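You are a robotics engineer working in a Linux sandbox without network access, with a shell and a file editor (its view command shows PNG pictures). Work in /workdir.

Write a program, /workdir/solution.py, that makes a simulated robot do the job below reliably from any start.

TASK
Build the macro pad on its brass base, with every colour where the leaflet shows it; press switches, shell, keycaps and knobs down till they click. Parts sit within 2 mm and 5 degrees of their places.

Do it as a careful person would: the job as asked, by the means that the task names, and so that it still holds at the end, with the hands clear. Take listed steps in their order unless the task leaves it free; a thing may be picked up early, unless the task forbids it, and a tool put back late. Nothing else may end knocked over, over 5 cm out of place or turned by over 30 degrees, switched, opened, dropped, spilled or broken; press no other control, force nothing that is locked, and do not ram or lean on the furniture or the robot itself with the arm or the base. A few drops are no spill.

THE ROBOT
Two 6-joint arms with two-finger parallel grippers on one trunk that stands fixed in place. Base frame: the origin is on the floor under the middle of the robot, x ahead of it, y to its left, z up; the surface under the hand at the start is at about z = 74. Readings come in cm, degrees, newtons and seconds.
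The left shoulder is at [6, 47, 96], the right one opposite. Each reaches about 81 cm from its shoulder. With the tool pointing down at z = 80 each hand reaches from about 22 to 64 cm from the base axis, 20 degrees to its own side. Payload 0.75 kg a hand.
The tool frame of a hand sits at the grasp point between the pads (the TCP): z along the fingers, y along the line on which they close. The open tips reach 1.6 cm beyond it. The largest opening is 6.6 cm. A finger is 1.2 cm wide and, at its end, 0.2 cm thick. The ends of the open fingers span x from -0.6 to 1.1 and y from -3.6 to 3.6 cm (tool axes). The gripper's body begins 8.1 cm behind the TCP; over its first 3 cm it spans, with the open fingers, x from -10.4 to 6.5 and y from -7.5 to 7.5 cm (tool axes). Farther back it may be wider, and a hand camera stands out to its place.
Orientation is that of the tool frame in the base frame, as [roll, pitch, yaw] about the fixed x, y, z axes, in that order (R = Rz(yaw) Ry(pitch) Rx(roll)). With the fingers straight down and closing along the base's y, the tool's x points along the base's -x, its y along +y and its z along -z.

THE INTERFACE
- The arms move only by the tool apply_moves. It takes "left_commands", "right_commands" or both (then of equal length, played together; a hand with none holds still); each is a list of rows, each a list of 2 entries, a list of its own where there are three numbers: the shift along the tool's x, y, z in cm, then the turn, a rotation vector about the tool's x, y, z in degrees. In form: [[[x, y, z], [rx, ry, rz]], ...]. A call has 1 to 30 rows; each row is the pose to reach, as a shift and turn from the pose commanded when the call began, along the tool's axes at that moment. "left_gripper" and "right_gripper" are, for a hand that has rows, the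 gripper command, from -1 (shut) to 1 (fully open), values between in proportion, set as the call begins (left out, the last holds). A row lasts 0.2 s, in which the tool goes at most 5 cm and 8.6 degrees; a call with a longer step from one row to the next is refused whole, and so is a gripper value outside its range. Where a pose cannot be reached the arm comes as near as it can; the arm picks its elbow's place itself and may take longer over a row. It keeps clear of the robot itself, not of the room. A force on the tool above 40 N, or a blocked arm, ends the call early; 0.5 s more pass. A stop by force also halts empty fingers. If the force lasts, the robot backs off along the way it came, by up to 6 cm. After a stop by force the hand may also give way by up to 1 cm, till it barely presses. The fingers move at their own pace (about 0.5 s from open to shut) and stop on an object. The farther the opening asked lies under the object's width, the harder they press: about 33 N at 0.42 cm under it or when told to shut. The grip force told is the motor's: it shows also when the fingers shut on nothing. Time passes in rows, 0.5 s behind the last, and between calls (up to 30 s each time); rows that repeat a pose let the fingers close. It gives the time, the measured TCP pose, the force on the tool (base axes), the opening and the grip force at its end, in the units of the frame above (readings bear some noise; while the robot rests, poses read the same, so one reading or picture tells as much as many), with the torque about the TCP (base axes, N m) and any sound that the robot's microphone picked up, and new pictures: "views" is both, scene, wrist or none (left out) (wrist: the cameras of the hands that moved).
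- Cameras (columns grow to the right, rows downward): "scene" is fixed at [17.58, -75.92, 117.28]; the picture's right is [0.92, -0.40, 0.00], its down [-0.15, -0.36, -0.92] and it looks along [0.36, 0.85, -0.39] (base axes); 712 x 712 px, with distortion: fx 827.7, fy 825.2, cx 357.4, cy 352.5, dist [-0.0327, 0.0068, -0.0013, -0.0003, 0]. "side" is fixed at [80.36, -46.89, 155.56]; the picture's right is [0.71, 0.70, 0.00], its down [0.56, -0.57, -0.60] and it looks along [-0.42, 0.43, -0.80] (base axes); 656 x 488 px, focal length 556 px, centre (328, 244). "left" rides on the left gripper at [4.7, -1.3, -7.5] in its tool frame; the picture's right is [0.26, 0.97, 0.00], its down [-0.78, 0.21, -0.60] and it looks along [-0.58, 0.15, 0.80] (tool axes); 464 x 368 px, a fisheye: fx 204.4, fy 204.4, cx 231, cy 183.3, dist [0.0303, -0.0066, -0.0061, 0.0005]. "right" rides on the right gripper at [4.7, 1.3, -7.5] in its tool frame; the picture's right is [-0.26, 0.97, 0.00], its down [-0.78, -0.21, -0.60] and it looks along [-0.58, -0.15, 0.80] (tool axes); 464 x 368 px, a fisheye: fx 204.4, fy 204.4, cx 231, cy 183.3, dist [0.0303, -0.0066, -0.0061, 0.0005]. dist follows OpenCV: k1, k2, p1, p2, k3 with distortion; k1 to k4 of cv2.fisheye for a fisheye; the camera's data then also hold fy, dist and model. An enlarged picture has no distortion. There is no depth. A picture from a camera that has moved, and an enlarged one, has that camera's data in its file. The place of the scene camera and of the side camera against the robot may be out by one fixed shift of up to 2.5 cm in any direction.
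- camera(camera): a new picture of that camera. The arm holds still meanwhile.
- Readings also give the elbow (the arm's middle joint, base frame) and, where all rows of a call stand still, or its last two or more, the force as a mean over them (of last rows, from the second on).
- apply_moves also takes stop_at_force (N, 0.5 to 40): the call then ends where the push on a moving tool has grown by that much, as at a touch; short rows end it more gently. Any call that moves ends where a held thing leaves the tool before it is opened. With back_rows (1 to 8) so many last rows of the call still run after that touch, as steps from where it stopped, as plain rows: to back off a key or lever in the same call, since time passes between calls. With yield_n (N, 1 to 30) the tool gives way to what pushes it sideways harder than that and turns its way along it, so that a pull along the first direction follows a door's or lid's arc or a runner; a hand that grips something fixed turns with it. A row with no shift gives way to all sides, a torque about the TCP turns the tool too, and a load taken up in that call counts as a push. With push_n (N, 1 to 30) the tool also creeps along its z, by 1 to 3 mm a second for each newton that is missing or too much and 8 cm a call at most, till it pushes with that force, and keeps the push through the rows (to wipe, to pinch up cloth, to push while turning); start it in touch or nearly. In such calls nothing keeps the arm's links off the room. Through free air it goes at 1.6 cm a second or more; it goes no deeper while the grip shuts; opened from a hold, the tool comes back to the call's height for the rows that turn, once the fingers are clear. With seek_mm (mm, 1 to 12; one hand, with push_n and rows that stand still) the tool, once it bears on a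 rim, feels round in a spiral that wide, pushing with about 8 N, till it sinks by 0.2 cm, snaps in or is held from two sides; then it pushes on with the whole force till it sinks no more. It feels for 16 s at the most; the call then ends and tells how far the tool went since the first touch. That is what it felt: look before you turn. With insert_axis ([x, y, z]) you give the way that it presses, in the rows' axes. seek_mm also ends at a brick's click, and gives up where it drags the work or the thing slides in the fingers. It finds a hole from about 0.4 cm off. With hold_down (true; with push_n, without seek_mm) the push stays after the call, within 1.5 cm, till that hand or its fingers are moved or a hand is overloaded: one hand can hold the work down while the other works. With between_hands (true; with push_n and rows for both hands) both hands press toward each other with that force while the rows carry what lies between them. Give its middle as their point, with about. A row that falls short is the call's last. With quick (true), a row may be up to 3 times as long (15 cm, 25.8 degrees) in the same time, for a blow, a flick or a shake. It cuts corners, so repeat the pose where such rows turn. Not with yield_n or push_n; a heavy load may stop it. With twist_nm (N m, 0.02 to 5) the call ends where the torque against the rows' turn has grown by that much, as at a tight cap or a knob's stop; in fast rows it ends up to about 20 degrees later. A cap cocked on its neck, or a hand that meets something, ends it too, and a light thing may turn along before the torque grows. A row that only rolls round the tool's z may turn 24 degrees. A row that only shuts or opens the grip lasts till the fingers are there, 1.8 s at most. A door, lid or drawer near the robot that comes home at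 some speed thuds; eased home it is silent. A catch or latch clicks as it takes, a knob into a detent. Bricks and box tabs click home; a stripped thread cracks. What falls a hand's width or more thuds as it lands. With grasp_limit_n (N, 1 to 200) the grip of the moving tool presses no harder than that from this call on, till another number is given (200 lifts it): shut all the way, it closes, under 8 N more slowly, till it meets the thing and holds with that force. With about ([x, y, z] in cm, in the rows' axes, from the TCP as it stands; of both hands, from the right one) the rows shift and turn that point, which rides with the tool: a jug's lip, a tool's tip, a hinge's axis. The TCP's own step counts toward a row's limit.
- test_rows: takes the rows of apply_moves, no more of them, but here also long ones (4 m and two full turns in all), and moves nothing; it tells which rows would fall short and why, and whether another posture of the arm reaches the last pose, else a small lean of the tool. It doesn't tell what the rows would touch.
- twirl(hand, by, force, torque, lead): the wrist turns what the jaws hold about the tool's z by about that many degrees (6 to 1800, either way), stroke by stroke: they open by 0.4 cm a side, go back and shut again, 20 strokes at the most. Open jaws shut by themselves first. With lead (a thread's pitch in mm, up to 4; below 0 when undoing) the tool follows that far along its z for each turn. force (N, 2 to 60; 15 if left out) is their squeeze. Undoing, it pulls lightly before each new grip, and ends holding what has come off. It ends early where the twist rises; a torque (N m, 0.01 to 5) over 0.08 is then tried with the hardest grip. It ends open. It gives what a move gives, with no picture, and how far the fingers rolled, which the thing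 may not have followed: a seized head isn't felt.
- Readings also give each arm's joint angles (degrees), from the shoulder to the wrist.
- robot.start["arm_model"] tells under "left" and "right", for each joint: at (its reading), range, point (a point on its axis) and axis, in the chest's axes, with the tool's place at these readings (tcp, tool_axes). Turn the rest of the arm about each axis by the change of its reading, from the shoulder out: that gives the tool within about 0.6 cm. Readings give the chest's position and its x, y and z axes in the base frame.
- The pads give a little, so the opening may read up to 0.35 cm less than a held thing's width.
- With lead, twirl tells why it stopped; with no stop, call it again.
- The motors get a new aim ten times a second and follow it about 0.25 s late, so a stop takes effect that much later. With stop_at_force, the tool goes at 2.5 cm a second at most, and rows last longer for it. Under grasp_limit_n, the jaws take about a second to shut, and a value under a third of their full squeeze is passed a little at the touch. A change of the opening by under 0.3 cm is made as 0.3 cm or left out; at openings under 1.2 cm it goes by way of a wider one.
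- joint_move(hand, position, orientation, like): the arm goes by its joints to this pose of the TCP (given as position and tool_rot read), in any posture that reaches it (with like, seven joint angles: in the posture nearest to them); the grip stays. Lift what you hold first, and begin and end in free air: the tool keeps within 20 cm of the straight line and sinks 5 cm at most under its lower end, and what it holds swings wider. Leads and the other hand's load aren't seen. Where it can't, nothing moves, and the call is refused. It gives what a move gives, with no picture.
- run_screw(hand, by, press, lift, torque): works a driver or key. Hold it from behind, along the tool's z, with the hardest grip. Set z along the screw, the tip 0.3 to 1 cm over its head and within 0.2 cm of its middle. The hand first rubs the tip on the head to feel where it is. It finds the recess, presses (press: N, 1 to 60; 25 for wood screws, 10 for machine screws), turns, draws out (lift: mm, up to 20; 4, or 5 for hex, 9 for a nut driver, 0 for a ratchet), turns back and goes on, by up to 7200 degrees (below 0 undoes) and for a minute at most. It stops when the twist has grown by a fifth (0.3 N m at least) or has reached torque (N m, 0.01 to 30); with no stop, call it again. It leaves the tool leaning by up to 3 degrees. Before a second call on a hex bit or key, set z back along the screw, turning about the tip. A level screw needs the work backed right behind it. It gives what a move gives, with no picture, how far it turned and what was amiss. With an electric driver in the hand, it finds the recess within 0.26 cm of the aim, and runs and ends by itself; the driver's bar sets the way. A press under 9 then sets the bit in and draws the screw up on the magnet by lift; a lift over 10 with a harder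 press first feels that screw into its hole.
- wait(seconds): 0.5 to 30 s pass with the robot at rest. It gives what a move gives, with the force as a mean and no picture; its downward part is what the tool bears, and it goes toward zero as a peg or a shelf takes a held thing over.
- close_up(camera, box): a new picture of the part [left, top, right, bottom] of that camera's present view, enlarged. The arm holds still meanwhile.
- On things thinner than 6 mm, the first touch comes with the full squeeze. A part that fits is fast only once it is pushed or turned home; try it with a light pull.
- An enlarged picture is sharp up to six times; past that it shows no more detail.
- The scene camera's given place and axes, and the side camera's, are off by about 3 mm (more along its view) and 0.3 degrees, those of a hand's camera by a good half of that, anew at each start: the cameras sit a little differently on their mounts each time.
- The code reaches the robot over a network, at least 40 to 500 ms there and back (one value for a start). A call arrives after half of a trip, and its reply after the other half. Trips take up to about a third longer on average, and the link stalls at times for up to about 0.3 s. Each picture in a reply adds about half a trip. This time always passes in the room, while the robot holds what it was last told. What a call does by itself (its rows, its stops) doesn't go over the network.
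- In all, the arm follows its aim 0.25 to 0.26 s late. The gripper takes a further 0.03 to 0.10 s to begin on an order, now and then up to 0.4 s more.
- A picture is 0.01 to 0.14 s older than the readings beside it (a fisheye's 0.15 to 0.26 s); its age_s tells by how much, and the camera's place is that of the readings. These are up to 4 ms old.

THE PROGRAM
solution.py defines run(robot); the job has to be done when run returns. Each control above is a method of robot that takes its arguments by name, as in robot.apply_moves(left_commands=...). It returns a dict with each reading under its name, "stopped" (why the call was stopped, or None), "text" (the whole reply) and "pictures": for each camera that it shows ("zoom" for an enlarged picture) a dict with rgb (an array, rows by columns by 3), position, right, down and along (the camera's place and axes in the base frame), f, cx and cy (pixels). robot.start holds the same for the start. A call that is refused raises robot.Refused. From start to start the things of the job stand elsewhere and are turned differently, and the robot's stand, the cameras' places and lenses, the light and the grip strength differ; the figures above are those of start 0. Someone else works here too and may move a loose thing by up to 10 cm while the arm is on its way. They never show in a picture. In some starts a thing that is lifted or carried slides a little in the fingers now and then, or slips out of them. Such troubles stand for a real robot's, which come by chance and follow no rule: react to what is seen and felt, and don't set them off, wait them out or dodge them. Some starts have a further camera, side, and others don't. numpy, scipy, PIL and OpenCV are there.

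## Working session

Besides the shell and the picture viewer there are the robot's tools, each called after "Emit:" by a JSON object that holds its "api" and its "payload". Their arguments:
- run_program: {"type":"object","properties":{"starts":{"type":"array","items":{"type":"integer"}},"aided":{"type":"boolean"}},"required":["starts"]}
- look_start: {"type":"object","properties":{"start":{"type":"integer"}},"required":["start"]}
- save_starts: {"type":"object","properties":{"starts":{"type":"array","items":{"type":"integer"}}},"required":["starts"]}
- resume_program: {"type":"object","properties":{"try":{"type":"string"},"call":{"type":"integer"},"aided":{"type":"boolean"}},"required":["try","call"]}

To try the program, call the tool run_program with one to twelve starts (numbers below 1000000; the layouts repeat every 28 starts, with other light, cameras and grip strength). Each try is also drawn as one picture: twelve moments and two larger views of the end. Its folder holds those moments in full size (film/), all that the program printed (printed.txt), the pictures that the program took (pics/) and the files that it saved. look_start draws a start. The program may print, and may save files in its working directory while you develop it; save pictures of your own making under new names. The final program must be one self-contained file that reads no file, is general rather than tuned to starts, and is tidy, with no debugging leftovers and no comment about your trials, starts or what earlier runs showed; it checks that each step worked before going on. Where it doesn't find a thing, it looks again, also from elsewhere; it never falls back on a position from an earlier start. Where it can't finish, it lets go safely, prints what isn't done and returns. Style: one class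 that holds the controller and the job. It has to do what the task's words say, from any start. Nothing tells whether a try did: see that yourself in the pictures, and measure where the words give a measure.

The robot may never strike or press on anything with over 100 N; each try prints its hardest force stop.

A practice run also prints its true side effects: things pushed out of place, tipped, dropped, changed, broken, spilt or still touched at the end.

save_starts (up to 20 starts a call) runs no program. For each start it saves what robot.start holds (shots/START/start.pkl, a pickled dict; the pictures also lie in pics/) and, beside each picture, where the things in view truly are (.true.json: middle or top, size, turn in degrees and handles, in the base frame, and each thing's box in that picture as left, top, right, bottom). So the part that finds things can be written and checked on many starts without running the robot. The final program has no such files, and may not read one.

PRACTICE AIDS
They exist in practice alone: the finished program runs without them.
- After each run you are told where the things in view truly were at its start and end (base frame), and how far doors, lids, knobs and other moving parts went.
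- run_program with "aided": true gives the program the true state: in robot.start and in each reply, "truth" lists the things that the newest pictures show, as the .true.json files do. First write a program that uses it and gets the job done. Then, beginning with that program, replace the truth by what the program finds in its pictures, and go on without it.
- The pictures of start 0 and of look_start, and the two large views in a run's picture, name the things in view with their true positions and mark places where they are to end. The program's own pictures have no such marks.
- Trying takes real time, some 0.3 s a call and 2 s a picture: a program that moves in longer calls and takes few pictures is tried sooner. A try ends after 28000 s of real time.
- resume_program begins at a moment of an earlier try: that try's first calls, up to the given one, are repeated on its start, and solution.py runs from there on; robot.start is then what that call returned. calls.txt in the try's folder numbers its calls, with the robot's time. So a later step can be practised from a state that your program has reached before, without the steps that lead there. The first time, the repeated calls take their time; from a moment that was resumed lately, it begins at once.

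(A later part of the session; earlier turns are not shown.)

Emit:
{"api": "run_program", "payload": {"starts": [333,334,335,336,337,338,339,340,341,342,343,344]}}

```text
start 333: the program ran to its end; ended at 1595 s after 1102 calls; force stops 0; side effects: none; picture: runs/069_start333/film.png
truly, at the start (base frame, cm): green pad board middle [56.1, 27.9, 76.4], turned -101.0 degrees; silver pad plate middle [63.1, 26.5, 75.4], turned -90.0 degrees; cream pad shell middle [47.5, 21.9, 76.0], turned 88.0 degrees; teal pad switch middle [55.6, -32.1, 75.8], turned -95.0 degrees; orange pad switch middle [56.7, -19.6, 75.8], turned -95.0 degrees; purple pad switch middle [55.2, -36.3, 75.8], turned -95.0 degrees; pink pad switch middle [56.3, -23.8, 75.8], turned -95.0 degrees; white pad switch middle [55.9, -28.0, 75.8], turned -95.0 degrees; red pad keycap middle [51.3, -23.1, 75.0], turned -95.0 degrees; yellow pad keycap middle [50.2, -36.3, 75.0], turned -95.0 degrees; green pad keycap middle [50.9, -27.5, 75.0], turned -95.0 degrees; blue pad keycap middle [51.7, -18.7, 75.0], turned -95.0 degrees; grey pad keycap middle [50.6, -31.9, 75.0], turned -95.0 degrees; gold pad knob middle [45.7, -30.6, 75.1], turned -95.0 degrees; silver pad knob middle [46.3, -23.6, 75.1], turned -95.0 degrees; brass pad base middle [49.0, 0.0, 75.1], turned -90.0 degrees
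truly, at the end (base frame, cm): green pad board middle [49.0, -0.4, 76.7], turned -86.0 degrees; silver pad plate middle [49.0, -0.4, 76.0], turned -86.0 degrees; cream pad shell middle [49.0, -0.4, 75.9], turned -87.0 degrees; teal pad switch middle [48.5, 6.0, 76.3], turned -86.0 degrees; orange pad switch middle [48.7, 4.1, 76.3], turned -87.0 degrees; purple pad switch middle [48.8, 2.2, 76.3], turned -86.0 degrees; pink pad switch middle [48.9, 0.3, 76.3], turned -86.0 degrees; white pad switch middle [49.1, -1.6, 76.3], turned -86.0 degrees; red pad keycap middle [48.5, 6.0, 77.3], turned -87.0 degrees; yellow pad keycap middle [48.7, 4.1, 77.3], turned -87.0 degrees; green pad keycap middle [48.8, 2.2, 77.3], turned -87.0 degrees; blue pad keycap middle [48.9, 0.3, 77.3], turned -87.0 degrees; grey pad keycap middle [49.1, -1.6, 77.3], turned -87.0 degrees; gold pad knob middle [49.2, -4.3, 77.6], turned -101.0 degrees; silver pad knob middle [49.4, -7.1, 77.6], turned -87.0 degrees; black key parts tray middle [49.4, -29.2, 74.7], turned -95.0 degrees
The macro pad is built.

start 334: the program ran to its end; ended at 1635 s after 1108 calls; force stops 0; side effects: none; picture: runs/069_start334/film.png
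truly, at the start (base frame, cm): green pad board middle [57.2, 26.2, 76.4], turned 87.0 degrees; silver pad plate middle [63.1, 21.5, 75.4], turned -90.0 degrees; cream pad shell middle [46.9, 21.5, 76.0], turned -90.0 degrees; teal pad switch middle [56.0, -37.4, 75.8], turned -92.0 degrees; orange pad switch middle [56.3, -24.8, 75.8], turned -92.0 degrees; purple pad switch middle [55.9, -41.6, 75.8], turned -92.0 degrees; pink pad switch middle [56.2, -29.0, 75.8], turned -92.0 degrees; white pad switch middle [56.1, -33.2, 75.8], turned -92.0 degrees; red pad keycap middle [51.2, -28.7, 75.0], turned -92.0 degrees; yellow pad keycap middle [50.9, -41.9, 75.0], turned -92.0 degrees; green pad keycap middle [51.1, -33.1, 75.0], turned -92.0 degrees; blue pad keycap middle [51.4, -24.3, 75.0], turned -92.0 degrees; grey pad keycap middle [51.0, -37.5, 75.0], turned -92.0 degrees; gold pad knob middle [46.0, -36.4, 75.1], turned -92.0 degrees; silver pad knob middle [46.2, -29.4, 75.1], turned -92.0 degrees; black key parts tray middle [51.1, -33.1, 74.7], turned -92.0 degrees
truly, at the end (base frame, cm): green pad board middle [48.8, -4.5, 76.7], turned -89.0 degrees; silver pad plate middle [48.8, -4.5, 76.0], turned -89.0 degrees; cream pad shell middle [48.8, -4.5, 75.9], turned -88.0 degrees; teal pad switch middle [48.6, 1.9, 76.3], turned -89.0 degrees; orange pad switch middle [48.6, 0.0, 76.3], turned -89.0 degrees; purple pad switch middle [48.7, -1.9, 76.3], turned -89.0 degrees; pink pad switch middle [48.7, -3.8, 76.3], turned -89.0 degrees; white pad switch middle [48.8, -5.7, 76.3], turned -89.0 degrees; red pad keycap middle [48.6, 1.9, 77.3], turned -88.0 degrees; yellow pad keycap middle [23.9, 3.5, 74.6], turned 8.0 degrees; green pad keycap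 middle [50.7, -33.1, 75.0], turned -92.0 degrees; blue pad keycap middle [51.0, -24.3, 75.0], turned -92.0 degrees; grey pad keycap middle [50.5, -37.5, 75.0], turned -92.0 degrees; gold pad knob middle [45.5, -36.4, 75.1], turned -92.0 degrees; silver pad knob middle [45.8, -29.4, 75.1], turned -92.0 degrees; black key parts tray middle [50.7, -33.1, 74.7], turned -92.0 degrees
Try 1: the green board doesn't lie in its place.
Try 2: the green board doesn't slide into its place.
Try 1: stopped in row 3 (right hand): the held thing left the tool; the commanded pose is now the measured one.
Try 2: the yellow keycap isn't where it was.
Try 3: the yellow keycap isn't where it was.
Try 4: the yellow keycap isn't where it was.
Try 5: the yellow keycap isn't where it was.
Try 6: the yellow keycap isn't where it was.
Try 7: the yellow keycap isn't where it was.
Try 8: the yellow keycap isn't where it was.
Not done: fitting the yellow keycap, fitting the green keycap, fitting the blue keycap, fitting the grey keycap, fitting the gold knob, fitting the silver knob.

start 335: the program ran to its end; ended at 1662 s after 1085 calls; force stops 0; side effects: none; picture: runs/069_start335/film.png
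truly, at the start (base frame, cm): green pad board middle [60.0, 31.5, 76.4], turned -90.0 degrees; silver pad plate middle [68.1, 31.5, 75.4], turned -90.0 degrees; cream pad shell middle [47.9, 31.0, 76.2], turned 122.0 degrees; teal pad switch middle [61.6, -26.0, 75.8], turned -89.0 degrees; orange pad switch middle [61.3, -13.4, 75.8], turned -89.0 degrees; purple pad switch middle [61.7, -30.2, 75.8], turned -89.0 degrees; pink pad switch middle [61.4, -17.6, 75.8], turned -89.0 degrees; white pad switch middle [61.5, -21.8, 75.8], turned -89.0 degrees; red pad keycap middle [56.4, -17.5, 75.0], turned -89.0 degrees; yellow pad keycap middle [56.7, -30.7, 75.0], turned -89.0 degrees; green pad keycap middle [56.5, -21.9, 75.0], turned -89.0 degrees; blue pad keycap middle [56.3, -13.1, 75.0], turned -89.0 degrees; grey pad keycap middle [56.6, -26.3, 75.0], turned -89.0 degrees; gold pad knob middle [51.6, -25.5, 75.1], turned -89.0 degrees; silver pad knob middle [51.4, -18.5, 75.1], turned -89.0 degrees; black key parts tray middle [56.5, -21.9, 74.7], turned -89.0 degrees
truly, at the end (base frame, cm): green pad board middle [53.6, 4.7, 76.7], turned -90.0 degrees; silver pad plate middle [53.6, 4.7, 76.0], turned -90.0 degrees; cream pad shell middle [53.6, 4.6, 75.9], turned -90.0 degrees; teal pad switch middle [53.6, 11.1, 76.3], turned -90.0 degrees; orange pad switch middle [53.6, 9.1, 76.3], turned -90.0 degrees; purple pad switch middle [53.6, 7.2, 76.3], turned -90.0 degrees; pink pad switch middle [53.6, 5.3, 76.3], turned -90.0 degrees; white pad switch middle [53.6, 3.4, 76.3], turned -90.0 degrees; red pad keycap middle [53.6, 11.1, 77.3], turned -90.0 degrees; yellow pad keycap middle [53.6, 9.1, 77.3], turned -90.0 degrees; green pad keycap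 middle [53.6, 7.2, 77.3], turned -90.0 degrees; blue pad keycap middle [53.6, 5.3, 77.3], turned -90.0 degrees; grey pad keycap middle [53.6, 3.4, 77.3], turned -90.0 degrees; gold pad knob middle [53.6, 0.8, 77.6], turned -89.0 degrees; silver pad knob middle [53.6, -2.0, 77.6], turned -88.0 degrees; black key parts tray middle [55.8, -22.9, 74.7], turned -90.0 degrees
The macro pad is built.

start 336: the program ran to its end; ended at 1492 s after 1008 calls; force stops 0; side effects: none; picture: runs/069_start336/film.png
truly, at the start (base frame, cm): green pad board middle [55.0, 26.5, 76.4], turned -90.0 degrees; silver pad plate middle [63.1, 26.5, 75.4], turned -90.0 degrees; cream pad shell middle [43.0, 28.6, 76.2], turned 95.0 degrees; teal pad switch middle [55.8, -31.2, 75.8], turned -90.0 degrees; orange pad switch middle [55.8, -18.6, 75.8], turned -90.0 degrees; purple pad switch middle [55.8, -35.4, 75.8], turned -90.0 degrees; pink pad switch middle [55.8, -22.8, 75.8], turned -90.0 degrees; white pad switch middle [55.8, -27.0, 75.8], turned -90.0 degrees; red pad keycap middle [50.8, -22.6, 75.0], turned -90.0 degrees; yellow pad keycap middle [50.8, -35.8, 75.0], turned -90.0 degrees; green pad keycap middle [50.8, -27.0, 75.0], turned -90.0 degrees; blue pad keycap middle [50.8, -18.2, 75.0], turned -90.0 degrees; grey pad keycap middle [50.8, -31.4, 75.0], turned -90.0 degrees; gold pad knob middle [45.8, -30.5, 75.1], turned -90.0 degrees; silver pad knob middle [45.8, -23.5, 75.1], turned -90.0 degrees; black key parts tray middle [50.8, -27.0, 74.7], turned -90.0 degrees
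truly, at the end (base frame, cm): green pad board middle [48.1, 0.2, 76.7], turned -103.0 degrees; silver pad plate middle [48.1, 0.3, 76.0], turned -103.0 degrees; cream pad shell middle [48.1, 0.3, 75.9], turned -102.0 degrees; teal pad switch middle [49.5, 6.5, 76.3], turned -102.0 degrees; orange pad switch middle [49.1, 4.7, 76.3], turned -103.0 degrees; purple pad switch middle [48.7, 2.8, 76.3], turned -103.0 degrees; pink pad switch middle [48.2, 0.9, 76.3], turned -103.0 degrees; white pad switch middle [47.8, -0.9, 76.3], turned -103.0 degrees; red pad keycap middle [49.5, 6.5, 77.3], turned -103.0 degrees; yellow pad keycap middle [49.1, 4.7, 77.3], turned -103.0 degrees; green pad keycap middle [48.7, 2.8, 77.3], turned -103.0 degrees; blue pad keycap middle [48.2, 0.9, 77.3], turned -103.0 degrees; grey pad keycap middle [47.8, -0.9, 77.3], turned -103.0 degrees; gold pad knob middle [47.2, -3.6, 77.6], turned -104.0 degrees; silver pad knob middle [46.6, -6.3, 77.6], turned -101.0 degrees; black key parts tray middle [48.7, -28.9, 74.7], turned -90.0 degrees
Try 1: the brass base isn't where it was.
The macro pad is built.

start 337: the program ran to its end; ended at 1877 s after 1000 calls; force stops 0; side effects: none; picture: runs/069_start337/film.png
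truly, at the start (base frame, cm): green pad board middle [56.6, 17.2, 76.5], turned -91.0 degrees; silver pad plate middle [63.1, 26.5, 75.4], turned -90.0 degrees; cream pad shell middle [43.3, 26.4, 76.1], turned 10.0 degrees; teal pad switch middle [56.5, -30.7, 75.8], turned -90.0 degrees; orange pad switch middle [56.5, -18.1, 75.8], turned -90.0 degrees; purple pad switch middle [56.5, -34.9, 75.8], turned -90.0 degrees; pink pad switch middle [56.5, -22.3, 75.8], turned -90.0 degrees; white pad switch middle [56.5, -26.5, 75.8], turned -90.0 degrees; red pad keycap middle [51.5, -22.1, 75.0], turned -90.0 degrees; yellow pad keycap middle [51.5, -35.3, 75.0], turned -90.0 degrees; green pad keycap middle [51.5, -26.5, 75.0], turned -90.0 degrees; blue pad keycap middle [51.5, -17.7, 75.0], turned -90.0 degrees; grey pad keycap middle [51.5, -30.9, 75.0], turned -90.0 degrees; gold pad knob middle [46.5, -30.0, 75.1], turned -90.0 degrees; silver pad knob middle [46.5, -23.0, 75.1], turned -90.0 degrees; brass pad base middle [49.0, 0.0, 75.1], turned -90.0 degrees
truly, at the end (base frame, cm): green pad board middle [48.3, -0.7, 76.7], turned -92.0 degrees; silver pad plate middle [48.3, -0.7, 76.0], turned -92.0 degrees; cream pad shell middle [48.3, -0.7, 75.9], turned -92.0 degrees; teal pad switch middle [48.5, 5.7, 76.3], turned -92.0 degrees; orange pad switch middle [48.4, 3.8, 76.3], turned -92.0 degrees; purple pad switch middle [48.4, 1.9, 76.3], turned -92.0 degrees; pink pad switch middle [48.3, 0.0, 76.3], turned -92.0 degrees; white pad switch middle [48.2, -1.9, 76.3], turned -92.0 degrees; red pad keycap middle [48.5, 5.7, 77.3], turned -92.0 degrees; yellow pad keycap middle [48.4, 3.8, 77.3], turned -92.0 degrees; green pad keycap middle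 [48.4, 1.9, 77.3], turned -92.0 degrees; blue pad keycap middle [48.3, 0.0, 77.3], turned -92.0 degrees; grey pad keycap middle [48.2, -1.9, 77.3], turned -92.0 degrees; gold pad knob middle [48.2, -4.6, 77.6], turned -92.0 degrees; silver pad knob middle [48.1, -7.4, 77.6], turned -92.0 degrees; black key parts tray middle [51.1, -27.5, 74.7], turned -88.0 degrees
The macro pad is built.

start 338: the program ran to its end; ended at 2486 s after 1527 calls; force stops 0; side effects: none; picture: runs/069_start338/film.png
truly, at the start (base frame, cm): green pad board middle [56.0, 26.2, 76.5], turned -86.0 degrees; silver pad plate middle [63.1, 36.5, 75.4], turned -90.0 degrees; cream pad shell middle [42.5, 36.9, 76.2], turned -66.0 degrees; teal pad switch middle [55.4, -21.0, 75.8], turned -94.0 degrees; orange pad switch middle [56.3, -8.5, 75.8], turned -94.0 degrees; purple pad switch middle [55.1, -25.2, 75.8], turned -94.0 degrees; pink pad switch middle [56.0, -12.6, 75.8], turned -94.0 degrees; white pad switch middle [55.7, -16.8, 75.8], turned -94.0 degrees; red pad keycap middle [51.0, -12.1, 75.0], turned -94.0 degrees; yellow pad keycap middle [50.1, -25.3, 75.0], turned -94.0 degrees; green pad keycap middle [50.7, -16.5, 75.0], turned -94.0 degrees; blue pad keycap middle [51.3, -7.7, 75.0], turned -94.0 degrees; grey pad keycap middle [50.4, -20.9, 75.0], turned -94.0 degrees; gold pad knob middle [45.5, -19.6, 75.1], turned -94.0 degrees; silver pad knob middle [46.0, -12.6, 75.1], turned -94.0 degrees; brass pad base middle [49.0, 10.0, 75.1], turned -90.0 degrees
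truly, at the end (base frame, cm): green pad board middle [49.2, 9.6, 76.7], turned -92.0 degrees; silver pad plate middle [49.2, 9.6, 76.0], turned -92.0 degrees; cream pad shell middle [49.2, 9.6, 75.9], turned -92.0 degrees; teal pad switch middle [49.4, 16.0, 76.3], turned -92.0 degrees; orange pad switch middle [49.3, 14.1, 76.3], turned -92.0 degrees; purple pad switch middle [49.3, 12.2, 76.3], turned -92.0 degrees; pink pad switch middle [49.2, 10.3, 76.3], turned -92.0 degrees; white pad switch middle [49.2, 8.4, 76.3], turned -92.0 degrees; red pad keycap middle [49.4, 16.0, 77.3], turned -92.0 degrees; yellow pad keycap middle [49.3, 14.1, 77.3], turned -91.0 degrees; green pad keycap middle [49.3, 12.2, 77.3], turned -92.0 degrees; blue pad keycap middle [49.2, 10.3, 77.3], turned -92.0 degrees; grey pad keycap middle [49.2, 8.4, 77.3], turned -2.0 degrees; gold pad knob middle [49.1, 5.7, 77.6], turned -81.0 degrees; silver pad knob middle [49.0, 2.9, 77.6], turned -73.0 degrees; black case parts tray middle [55.0, 36.5, 74.7], turned -90.0 degrees
Try 1: stopped in row 11 (left hand): the held thing left the tool; the commanded pose is now the measured one.
Try 2: stopped in row 8 (left hand): the held thing left the tool; the commanded pose is now the measured one.
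Try 1: stopped in row 3 (right hand): the held thing left the tool; the commanded pose is now the measured one.
Try 1: the pink switch isn't where it was.
Try 2: the pink switch is out of reach.
Try 1: the white switch isn't where it was.
Try 2: stopped in row 4 (right hand): the held thing left the tool; the commanded pose is now the measured one.
Try 1: the yellow keycap isn't where it was.
Try 1: the grey keycap isn't where it was.
Try 1: the gold knob isn't where it was.
The macro pad is built.

start 339: the program ran to its end; ended at 1669 s after 1068 calls; force stops 0; side effects: none; picture: runs/069_start339/film.png
truly, at the start (base frame, cm): green pad board middle [55.0, 26.5, 76.4], turned -90.0 degrees; silver pad plate middle [63.1, 26.5, 75.4], turned -90.0 degrees; cream pad shell middle [46.9, 26.5, 76.0], turned -90.0 degrees; teal pad switch middle [55.3, -32.2, 75.8], turned -94.0 degrees; orange pad switch middle [56.1, -19.6, 75.8], turned -94.0 degrees; purple pad switch middle [55.0, -36.4, 75.8], turned -94.0 degrees; pink pad switch middle [55.8, -23.8, 75.8], turned -94.0 degrees; white pad switch middle [55.6, -28.0, 75.8], turned -94.0 degrees; red pad keycap middle [50.9, -23.3, 75.0], turned -94.0 degrees; yellow pad keycap middle [50.0, -36.4, 75.0], turned -94.0 degrees; green pad keycap middle [50.6, -27.7, 75.0], turned -94.0 degrees; blue pad keycap middle [51.2, -18.9, 75.0], turned -94.0 degrees; grey pad keycap middle [50.3, -32.0, 75.0], turned -94.0 degrees; gold pad knob middle [45.3, -30.8, 75.1], turned -94.0 degrees; silver pad knob middle [45.8, -23.8, 75.1], turned -94.0 degrees; black key parts tray middle [50.6, -27.7, 74.7], turned -94.0 degrees
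truly, at the end (base frame, cm): green pad board middle [48.8, -0.4, 76.7], turned -92.0 degrees; silver pad plate middle [48.8, -0.4, 76.0], turned -92.0 degrees; cream pad shell middle [48.9, -0.4, 75.9], turned -92.0 degrees; teal pad switch middle [49.1, 6.0, 76.3], turned -92.0 degrees; orange pad switch middle [49.0, 4.1, 76.3], turned -92.0 degrees; purple pad switch middle [48.9, 2.2, 76.3], turned -92.0 degrees; pink pad switch middle [48.8, 0.3, 76.3], turned -92.0 degrees; white pad switch middle [48.8, -1.6, 76.3], turned -92.0 degrees; red pad keycap middle [49.1, 6.0, 77.3], turned -92.0 degrees; yellow pad keycap middle [49.0, 4.1, 77.3], turned -93.0 degrees; green pad keycap middle [48.9, 2.2, 77.3], turned -92.0 degrees; blue pad keycap middle [48.8, 0.3, 77.3], turned -92.0 degrees; grey pad keycap middle [48.8, -1.6, 77.3], turned -92.0 degrees; gold pad knob middle [48.7, -4.3, 77.6], turned -92.0 degrees; silver pad knob middle [48.6, -7.1, 77.6], turned -111.0 degrees; black key parts tray middle [50.3, -27.7, 74.7], turned -94.0 degrees
Try 1: stopped in row 16 (left hand): the held thing left the tool; the commanded pose is now the measured one.
Try 1: stopped in row 4 (right hand): the held thing left the tool; the commanded pose is now the measured one.
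The macro pad is built.

start 340: the program ran to its end; ended at 1700 s after 972 calls; force stops 0; side effects: none; picture: runs/069_start340/film.png
truly, at the start (base frame, cm): green pad board middle [55.0, 26.5, 76.4], turned -90.0 degrees; silver pad plate middle [63.1, 26.5, 75.4], turned -90.0 degrees; cream pad shell middle [46.9, 26.5, 76.0], turned -90.0 degrees; teal pad switch middle [56.0, -31.7, 75.8], turned -89.0 degrees; orange pad switch middle [55.8, -19.1, 75.8], turned -89.0 degrees; purple pad switch middle [56.1, -35.9, 75.8], turned -89.0 degrees; pink pad switch middle [55.9, -23.3, 75.8], turned -89.0 degrees; white pad switch middle [55.9, -27.5, 75.8], turned -89.0 degrees; red pad keycap middle [50.9, -23.2, 75.0], turned -89.0 degrees; yellow pad keycap middle [51.1, -36.4, 75.0], turned -89.0 degrees; green pad keycap middle [50.9, -27.6, 75.0], turned -89.0 degrees; blue pad keycap middle [50.8, -18.8, 75.0], turned -89.0 degrees; grey pad keycap middle [51.0, -32.0, 75.0], turned -89.0 degrees; gold pad knob middle [46.0, -31.2, 75.1], turned -89.0 degrees; silver pad knob middle [45.9, -24.2, 75.1], turned -89.0 degrees; black key parts tray middle [50.9, -27.6, 74.7], turned -89.0 degrees
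truly, at the end (base frame, cm): green pad board middle [48.5, -0.3, 76.7], turned -96.0 degrees; silver pad plate middle [48.5, -0.3, 76.0], turned -96.0 degrees; cream pad shell middle [48.5, -0.3, 75.9], turned -96.0 degrees; teal pad switch middle [49.2, 6.0, 76.3], turned -96.0 degrees; orange pad switch middle [49.0, 4.1, 76.3], turned -96.0 degrees; purple pad switch middle [48.8, 2.2, 76.3], turned -96.0 degrees; pink pad switch middle [48.6, 0.4, 76.3], turned -96.0 degrees; white pad switch middle [48.4, -1.5, 76.3], turned -96.0 degrees; red pad keycap middle [49.2, 6.0, 77.3], turned -96.0 degrees; yellow pad keycap middle [49.0, 4.1, 77.3], turned -96.0 degrees; green pad keycap middle [48.8, 2.2, 77.3], turned -96.0 degrees; blue pad keycap middle [48.6, 0.4, 77.3], turned -96.0 degrees; grey pad keycap middle [48.4, -1.5, 77.3], turned -96.0 degrees; gold pad knob middle [48.1, -4.2, 77.6], turned -97.0 degrees; silver pad knob middle [47.8, -7.0, 77.6], turned -97.0 degrees; black key parts tray middle [50.8, -27.6, 74.7], turned -89.0 degrees
The macro pad is built.

start 341: the program ran to its end; ended at 1614 s after 1105 calls; force stops 0; side effects: none; picture: runs/069_start341/film.png
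truly, at the start (base frame, cm): green pad board middle [60.0, 31.5, 76.4], turned -90.0 degrees; silver pad plate middle [68.1, 31.5, 75.4], turned -90.0 degrees; cream pad shell middle [51.9, 31.5, 76.0], turned -90.0 degrees; teal pad switch middle [61.8, -26.0, 75.8], turned -87.0 degrees; orange pad switch middle [61.2, -13.4, 75.8], turned -87.0 degrees; purple pad switch middle [62.0, -30.2, 75.8], turned -87.0 degrees; pink pad switch middle [61.4, -17.6, 75.8], turned -87.0 degrees; white pad switch middle [61.6, -21.8, 75.8], turned -87.0 degrees; red pad keycap middle [56.4, -17.6, 75.0], turned -87.0 degrees; yellow pad keycap middle [57.0, -30.8, 75.0], turned -87.0 degrees; green pad keycap middle [56.6, -22.0, 75.0], turned -87.0 degrees; blue pad keycap middle [56.2, -13.2, 75.0], turned -87.0 degrees; grey pad keycap middle [56.8, -26.4, 75.0], turned -87.0 degrees; gold pad knob middle [51.8, -25.7, 75.1], turned -87.0 degrees; silver pad knob middle [51.4, -18.7, 75.1], turned -87.0 degrees; black key parts tray middle [56.6, -22.0, 74.7], turned -87.0 degrees
truly, at the end (base frame, cm): green pad board middle [53.5, 4.8, 76.7], turned -96.0 degrees; silver pad plate middle [53.5, 4.8, 76.0], turned -96.0 degrees; cream pad shell middle [53.5, 4.8, 75.9], turned -96.0 degrees; teal pad switch middle [54.1, 11.2, 76.3], turned -96.0 degrees; orange pad switch middle [54.0, 9.3, 76.3], turned -96.0 degrees; purple pad switch middle [53.8, 7.4, 76.3], turned -96.0 degrees; pink pad switch middle [53.6, 5.5, 76.3], turned -96.0 degrees; white pad switch middle [53.4, 3.6, 76.3], turned -96.0 degrees; red pad keycap middle [54.1, 11.2, 77.3], turned -97.0 degrees; yellow pad keycap middle [54.0, 9.3, 77.3], turned -97.0 degrees; green pad keycap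 middle [53.8, 7.4, 77.3], turned -96.0 degrees; blue pad keycap middle [53.6, 5.5, 77.3], turned -97.0 degrees; grey pad keycap middle [53.4, 3.6, 77.3], turned -97.0 degrees; gold pad knob middle [53.1, 0.9, 77.6], turned -97.0 degrees; silver pad knob middle [52.8, -1.9, 77.6], turned -97.0 degrees; black key parts tray middle [56.9, -22.6, 74.7], turned -86.0 degrees
Try 1: stopped in row 13 (left hand): the held thing left the tool; the commanded pose is now the measured one.
The macro pad is built.

start 342: the program ran to its end; ended at 1714 s after 1144 calls; force stops 0; side effects: none; picture: runs/069_start342/film.png
truly, at the start (base frame, cm): green pad board middle [59.9, 33.7, 76.4], turned -78.0 degrees; silver pad plate middle [68.1, 31.5, 75.4], turned -90.0 degrees; cream pad shell middle [51.9, 31.5, 76.0], turned -90.0 degrees; teal pad switch middle [61.5, -25.7, 75.8], turned -90.0 degrees; orange pad switch middle [61.5, -13.1, 75.8], turned -90.0 degrees; purple pad switch middle [61.5, -29.9, 75.8], turned -90.0 degrees; pink pad switch middle [61.5, -17.3, 75.8], turned -90.0 degrees; white pad switch middle [61.5, -21.5, 75.8], turned -90.0 degrees; red pad keycap middle [56.5, -17.1, 75.0], turned -90.0 degrees; yellow pad keycap middle [56.5, -30.3, 75.0], turned -90.0 degrees; green pad keycap middle [56.5, -21.5, 75.0], turned -90.0 degrees; blue pad keycap middle [56.5, -12.7, 75.0], turned -90.0 degrees; grey pad keycap middle [56.5, -25.9, 75.0], turned -90.0 degrees; gold pad knob middle [51.5, -25.0, 75.1], turned -90.0 degrees; silver pad knob middle [51.5, -18.0, 75.1], turned -90.0 degrees; black key parts tray middle [56.5, -21.5, 74.7], turned -90.0 degrees
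truly, at the end (base frame, cm): green pad board middle [53.7, 4.6, 76.7], turned -92.0 degrees; silver pad plate middle [53.7, 4.6, 76.0], turned -92.0 degrees; cream pad shell middle [53.7, 4.6, 75.9], turned -92.0 degrees; teal pad switch middle [54.0, 11.0, 76.3], turned -92.0 degrees; orange pad switch middle [53.9, 9.1, 76.3], turned -92.0 degrees; purple pad switch middle [53.8, 7.2, 76.3], turned -92.0 degrees; pink pad switch middle [53.8, 5.3, 76.3], turned -92.0 degrees; white pad switch middle [53.7, 3.4, 76.3], turned -92.0 degrees; red pad keycap middle [54.0, 11.0, 77.3], turned -93.0 degrees; yellow pad keycap middle [53.9, 9.1, 77.3], turned -92.0 degrees; green pad keycap middle [53.8, 7.2, 77.3], turned -93.0 degrees; blue pad keycap middle [53.8, 5.3, 77.3], turned -93.0 degrees; grey pad keycap middle [53.7, 3.4, 77.3], turned -92.0 degrees; gold pad knob middle [53.6, 0.7, 77.6], turned -92.0 degrees; silver pad knob middle [53.5, -2.1, 77.6], turned -91.0 degrees; black key parts tray middle [56.5, -20.6, 74.7], turned -88.0 degrees
Try 1: stopped in row 23 (right hand): the held thing left the tool; the commanded pose is now the measured one.
The macro pad is built.

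start 343: the program ran to its end; ended at 1666 s after 967 calls; force stops 0; side effects: none; picture: runs/069_start343/film.png
truly, at the start (base frame, cm): green pad board middle [55.6, 41.6, 76.4], turned -86.0 degrees; silver pad plate middle [63.1, 36.5, 75.4], turned -90.0 degrees; cream pad shell middle [46.5, 30.8, 76.0], turned 97.0 degrees; teal pad switch middle [55.5, -22.4, 75.8], turned -94.0 degrees; orange pad switch middle [56.3, -9.9, 75.8], turned -94.0 degrees; purple pad switch middle [55.2, -26.6, 75.8], turned -94.0 degrees; pink pad switch middle [56.0, -14.1, 75.8], turned -94.0 degrees; white pad switch middle [55.8, -18.2, 75.8], turned -94.0 degrees; red pad keycap middle [51.1, -13.5, 75.0], turned -94.0 degrees; yellow pad keycap middle [50.2, -26.7, 75.0], turned -94.0 degrees; green pad keycap middle [50.8, -17.9, 75.0], turned -94.0 degrees; blue pad keycap middle [51.3, -9.1, 75.0], turned -94.0 degrees; grey pad keycap middle [50.5, -22.3, 75.0], turned -94.0 degrees; gold pad knob middle [45.6, -21.1, 75.1], turned -94.0 degrees; silver pad knob middle [46.0, -14.1, 75.1], turned -94.0 degrees; brass pad base middle [49.0, 10.0, 75.1], turned -90.0 degrees
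truly, at the end (base frame, cm): green pad board middle [49.1, 10.3, 76.7], turned -90.0 degrees; silver pad plate middle [49.1, 10.3, 76.0], turned -90.0 degrees; cream pad shell middle [49.2, 10.3, 75.9], turned -90.0 degrees; teal pad switch middle [49.1, 16.7, 76.3], turned -90.0 degrees; orange pad switch middle [49.1, 14.8, 76.3], turned -90.0 degrees; purple pad switch middle [49.1, 12.9, 76.3], turned -90.0 degrees; pink pad switch middle [49.1, 11.0, 76.3], turned -90.0 degrees; white pad switch middle [49.1, 9.1, 76.3], turned -90.0 degrees; red pad keycap middle [49.1, 16.7, 77.3], turned -90.0 degrees; yellow pad keycap middle [49.1, 14.8, 77.3], turned -90.0 degrees; green pad keycap middle [49.1, 12.9, 77.3], turned -90.0 degrees; blue pad keycap middle [49.1, 11.0, 77.3], turned -90.0 degrees; grey pad keycap middle [49.1, 9.1, 77.3], turned -90.0 degrees; gold pad knob middle [49.1, 6.4, 77.6], turned -89.0 degrees; silver pad knob middle [49.2, 3.6, 77.6], turned -88.0 degrees; black case parts tray middle [55.0, 36.5, 74.7], turned -90.0 degrees
The macro pad is built.

start 344: the program ran to its end; ended at 1645 s after 1027 calls; force stops 0; side effects: none; picture: runs/069_start344/film.png
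truly, at the start (base frame, cm): green pad board middle [55.0, 26.5, 76.4], turned -90.0 degrees; silver pad plate middle [63.1, 26.5, 75.4], turned -90.0 degrees; cream pad shell middle [44.2, 20.0, 76.1], turned -117.0 degrees; teal pad switch middle [56.1, -31.3, 75.8], turned -92.0 degrees; orange pad switch middle [56.6, -18.7, 75.8], turned -92.0 degrees; purple pad switch middle [55.9, -35.5, 75.8], turned -92.0 degrees; pink pad switch middle [56.4, -22.9, 75.8], turned -92.0 degrees; white pad switch middle [56.3, -27.1, 75.8], turned -92.0 degrees; red pad keycap middle [51.4, -22.5, 75.0], turned -92.0 degrees; yellow pad keycap middle [50.9, -35.7, 75.0], turned -92.0 degrees; green pad keycap middle [51.3, -26.9, 75.0], turned -92.0 degrees; blue pad keycap middle [51.6, -18.1, 75.0], turned -92.0 degrees; grey pad keycap middle [51.1, -31.3, 75.0], turned -92.0 degrees; gold pad knob middle [46.1, -30.2, 75.1], turned -92.0 degrees; silver pad knob middle [46.4, -23.2, 75.1], turned -92.0 degrees; brass pad base middle [49.0, 0.0, 75.1], turned -90.0 degrees
truly, at the end (base frame, cm): green pad board middle [48.9, -0.2, 76.7], turned -91.0 degrees; silver pad plate middle [48.9, -0.2, 76.0], turned -91.0 degrees; cream pad shell middle [48.9, -0.2, 75.9], turned -91.0 degrees; teal pad switch middle [48.9, 6.2, 76.3], turned -90.0 degrees; orange pad switch middle [48.9, 4.3, 76.3], turned -91.0 degrees; purple pad switch middle [48.9, 2.4, 76.3], turned -91.0 degrees; pink pad switch middle [48.9, 0.5, 76.3], turned -91.0 degrees; white pad switch middle [48.9, -1.4, 76.3], turned -90.0 degrees; red pad keycap middle [48.9, 6.2, 77.3], turned -91.0 degrees; yellow pad keycap middle [48.9, 4.3, 77.3], turned -91.0 degrees; green pad keycap middle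 [48.9, 2.4, 77.3], turned -91.0 degrees; blue pad keycap middle [48.9, 0.5, 77.3], turned -91.0 degrees; grey pad keycap middle [48.9, -1.4, 77.3], turned -91.0 degrees; gold pad knob middle [48.8, -4.1, 77.6], turned -91.0 degrees; silver pad knob middle [48.8, -6.9, 77.6], turned -91.0 degrees; black key parts tray middle [50.6, -26.6, 74.7], turned -89.0 degrees
Try 1: stopped in row 4 (right hand): the held thing left the tool; the commanded pose is now the measured one.
The macro pad is built.
```

```bash
cd /workdir && cmp solution.py final_065.py && echo same && wc -l solution.py && ls runs | tail -15 && tail -60 runs/069_start334/printed.txt
```

```text
same
1888 solution.py
066_start328
067_start328
068_start328
069_start333
069_start334
069_start335
069_start336
069_start337
069_start338
069_start339
069_start340
069_start341
069_start342
069_start343
069_start344
Try 1: the green board doesn't lie in its place.
Try 2: the green board doesn't slide into its place.
Try 1: stopped in row 3 (right hand): the held thing left the tool; the commanded pose is now the measured one.
Try 2: the yellow keycap isn't where it was.
Try 3: the yellow keycap isn't where it was.
Try 4: the yellow keycap isn't where it was.
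Try 5: the yellow keycap isn't where it was.
Try 6: the yellow keycap isn't where it was.
Try 7: the yellow keycap isn't where it was.
Try 8: the yellow keycap isn't where it was.
Not done: fitting the yellow keycap, fitting the green keycap, fitting the blue keycap, fitting the grey keycap, fitting the gold knob, fitting the silver knob.
```

```bash
cd /workdir && cat tmp/meas.py; ls runs/069_start334; ls runs/069_start334/pics | wc -l
```

```text
import numpy as np,sys
X=np.array([0,0,0]+[-6.4+1.905*k for k in range(5)]*2+[3.9,6.7])
def check(name,txt):
    P=np.array(txt.split(),float).reshape(-1,2)
    c=P.mean(0); d=(X-X.mean())@(P-c); d/=np.linalg.norm(d)
    r=np.linalg.norm(P-c-np.outer(X-X.mean(),d),axis=1)
    print(name,len(P),'worst mm %.1f'%(10*r.max()))
for l in sys.stdin:
    if l.strip(): check(*l.split(':'))
calls.txt
film
film.png
pics
printed.txt
solution.py
610
```

View /workdir/runs/069_start334/film.png

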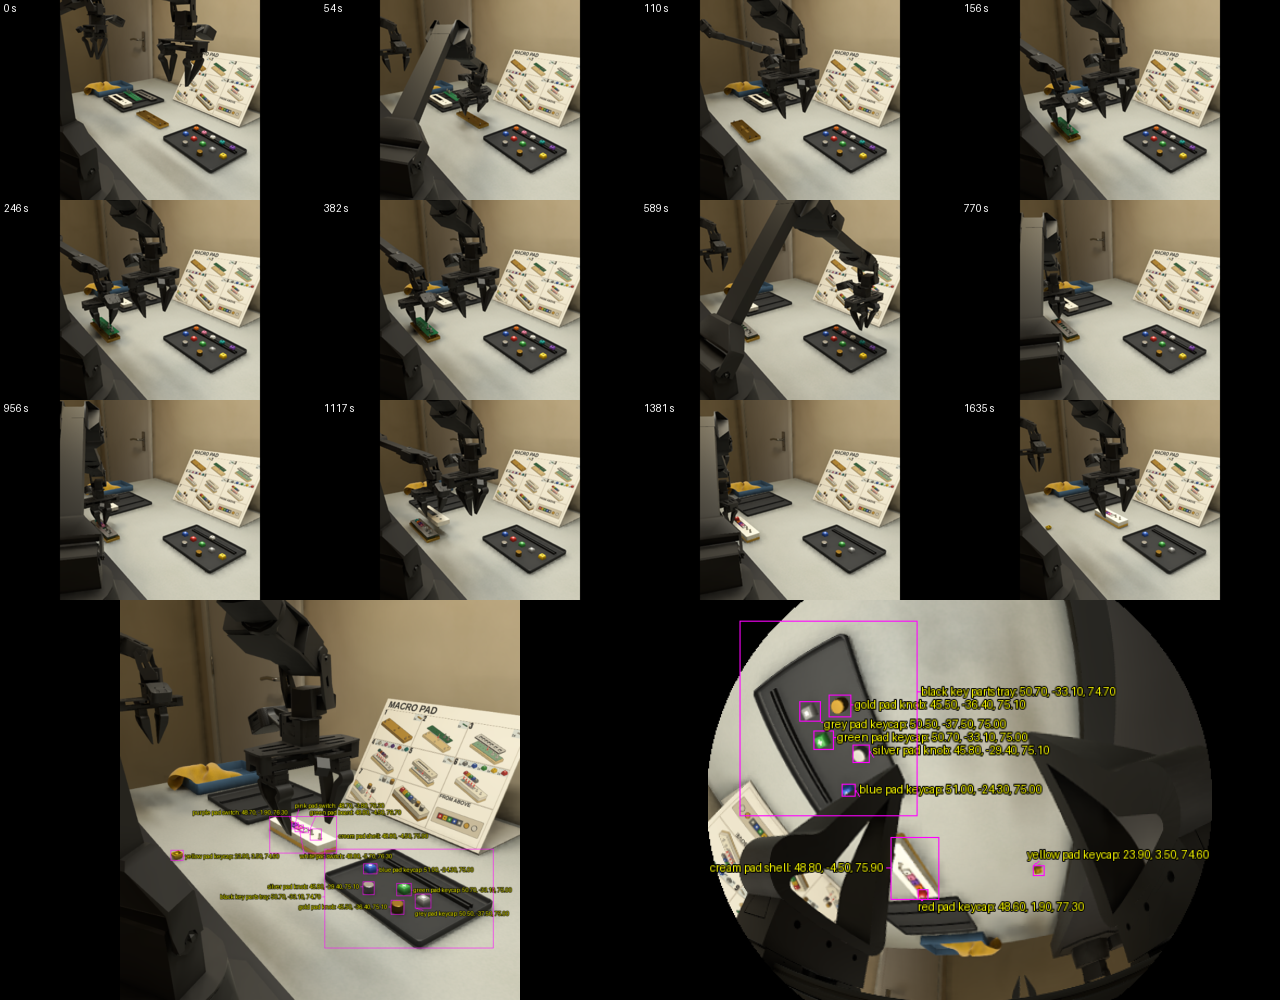

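```bash
cd /workdir && grep -n "left the tool" runs/069_start334/calls.txt | head; wc -l runs/069_start334/calls.txt; head -5 runs/069_start334/calls.txt | cut -c1-300; ls runs/069_start334/pics | tail -120 | grep png | tr '\n' ' '
```

```text
1108 runs/069_start334/calls.txt
1 2.1 s joint_move
2 3.7 s apply_moves
3 3.8 s close_up
4 6.5 s joint_move
5 8.1 s apply_moves
766_zoom.png 770_zoom.png 771_zoom.png 772_zoom.png 790_zoom.png 791_zoom.png 793_zoom.png 794_zoom.png 797_zoom.png 798_zoom.png 803_zoom.png 804_zoom.png 811_zoom.png 812_zoom.png 815_zoom.png 816_zoom.png 817_zoom.png 818_zoom.png 824_zoom.png 825_zoom.png 841_zoom.png 842_zoom.png 843_zoom.png 844_zoom.png 848_zoom.png 849_zoom.png 851_zoom.png 852_zoom.png 856_zoom.png 860_zoom.png 867_zoom.png 869_zoom.png 870_zoom.png 871_zoom.png 876_zoom.png 877_zoom.png 878_zoom.png 895_zoom.png 896_zoom.png 897_zoom.png 902_zoom.png 906_zoom.png 912_zoom.png 914_zoom.png 915_zoom.png 916_zoom.png 925_right.png 928_right.png 929_zoom.png 942_zoom.png 946_zoom.png 953_right.png 956_right.png 957_zoom.png 970_zoom.png 974_zoom.png 980_right.png 983_right.png 984_zoom.png 997_zoom.png 
```

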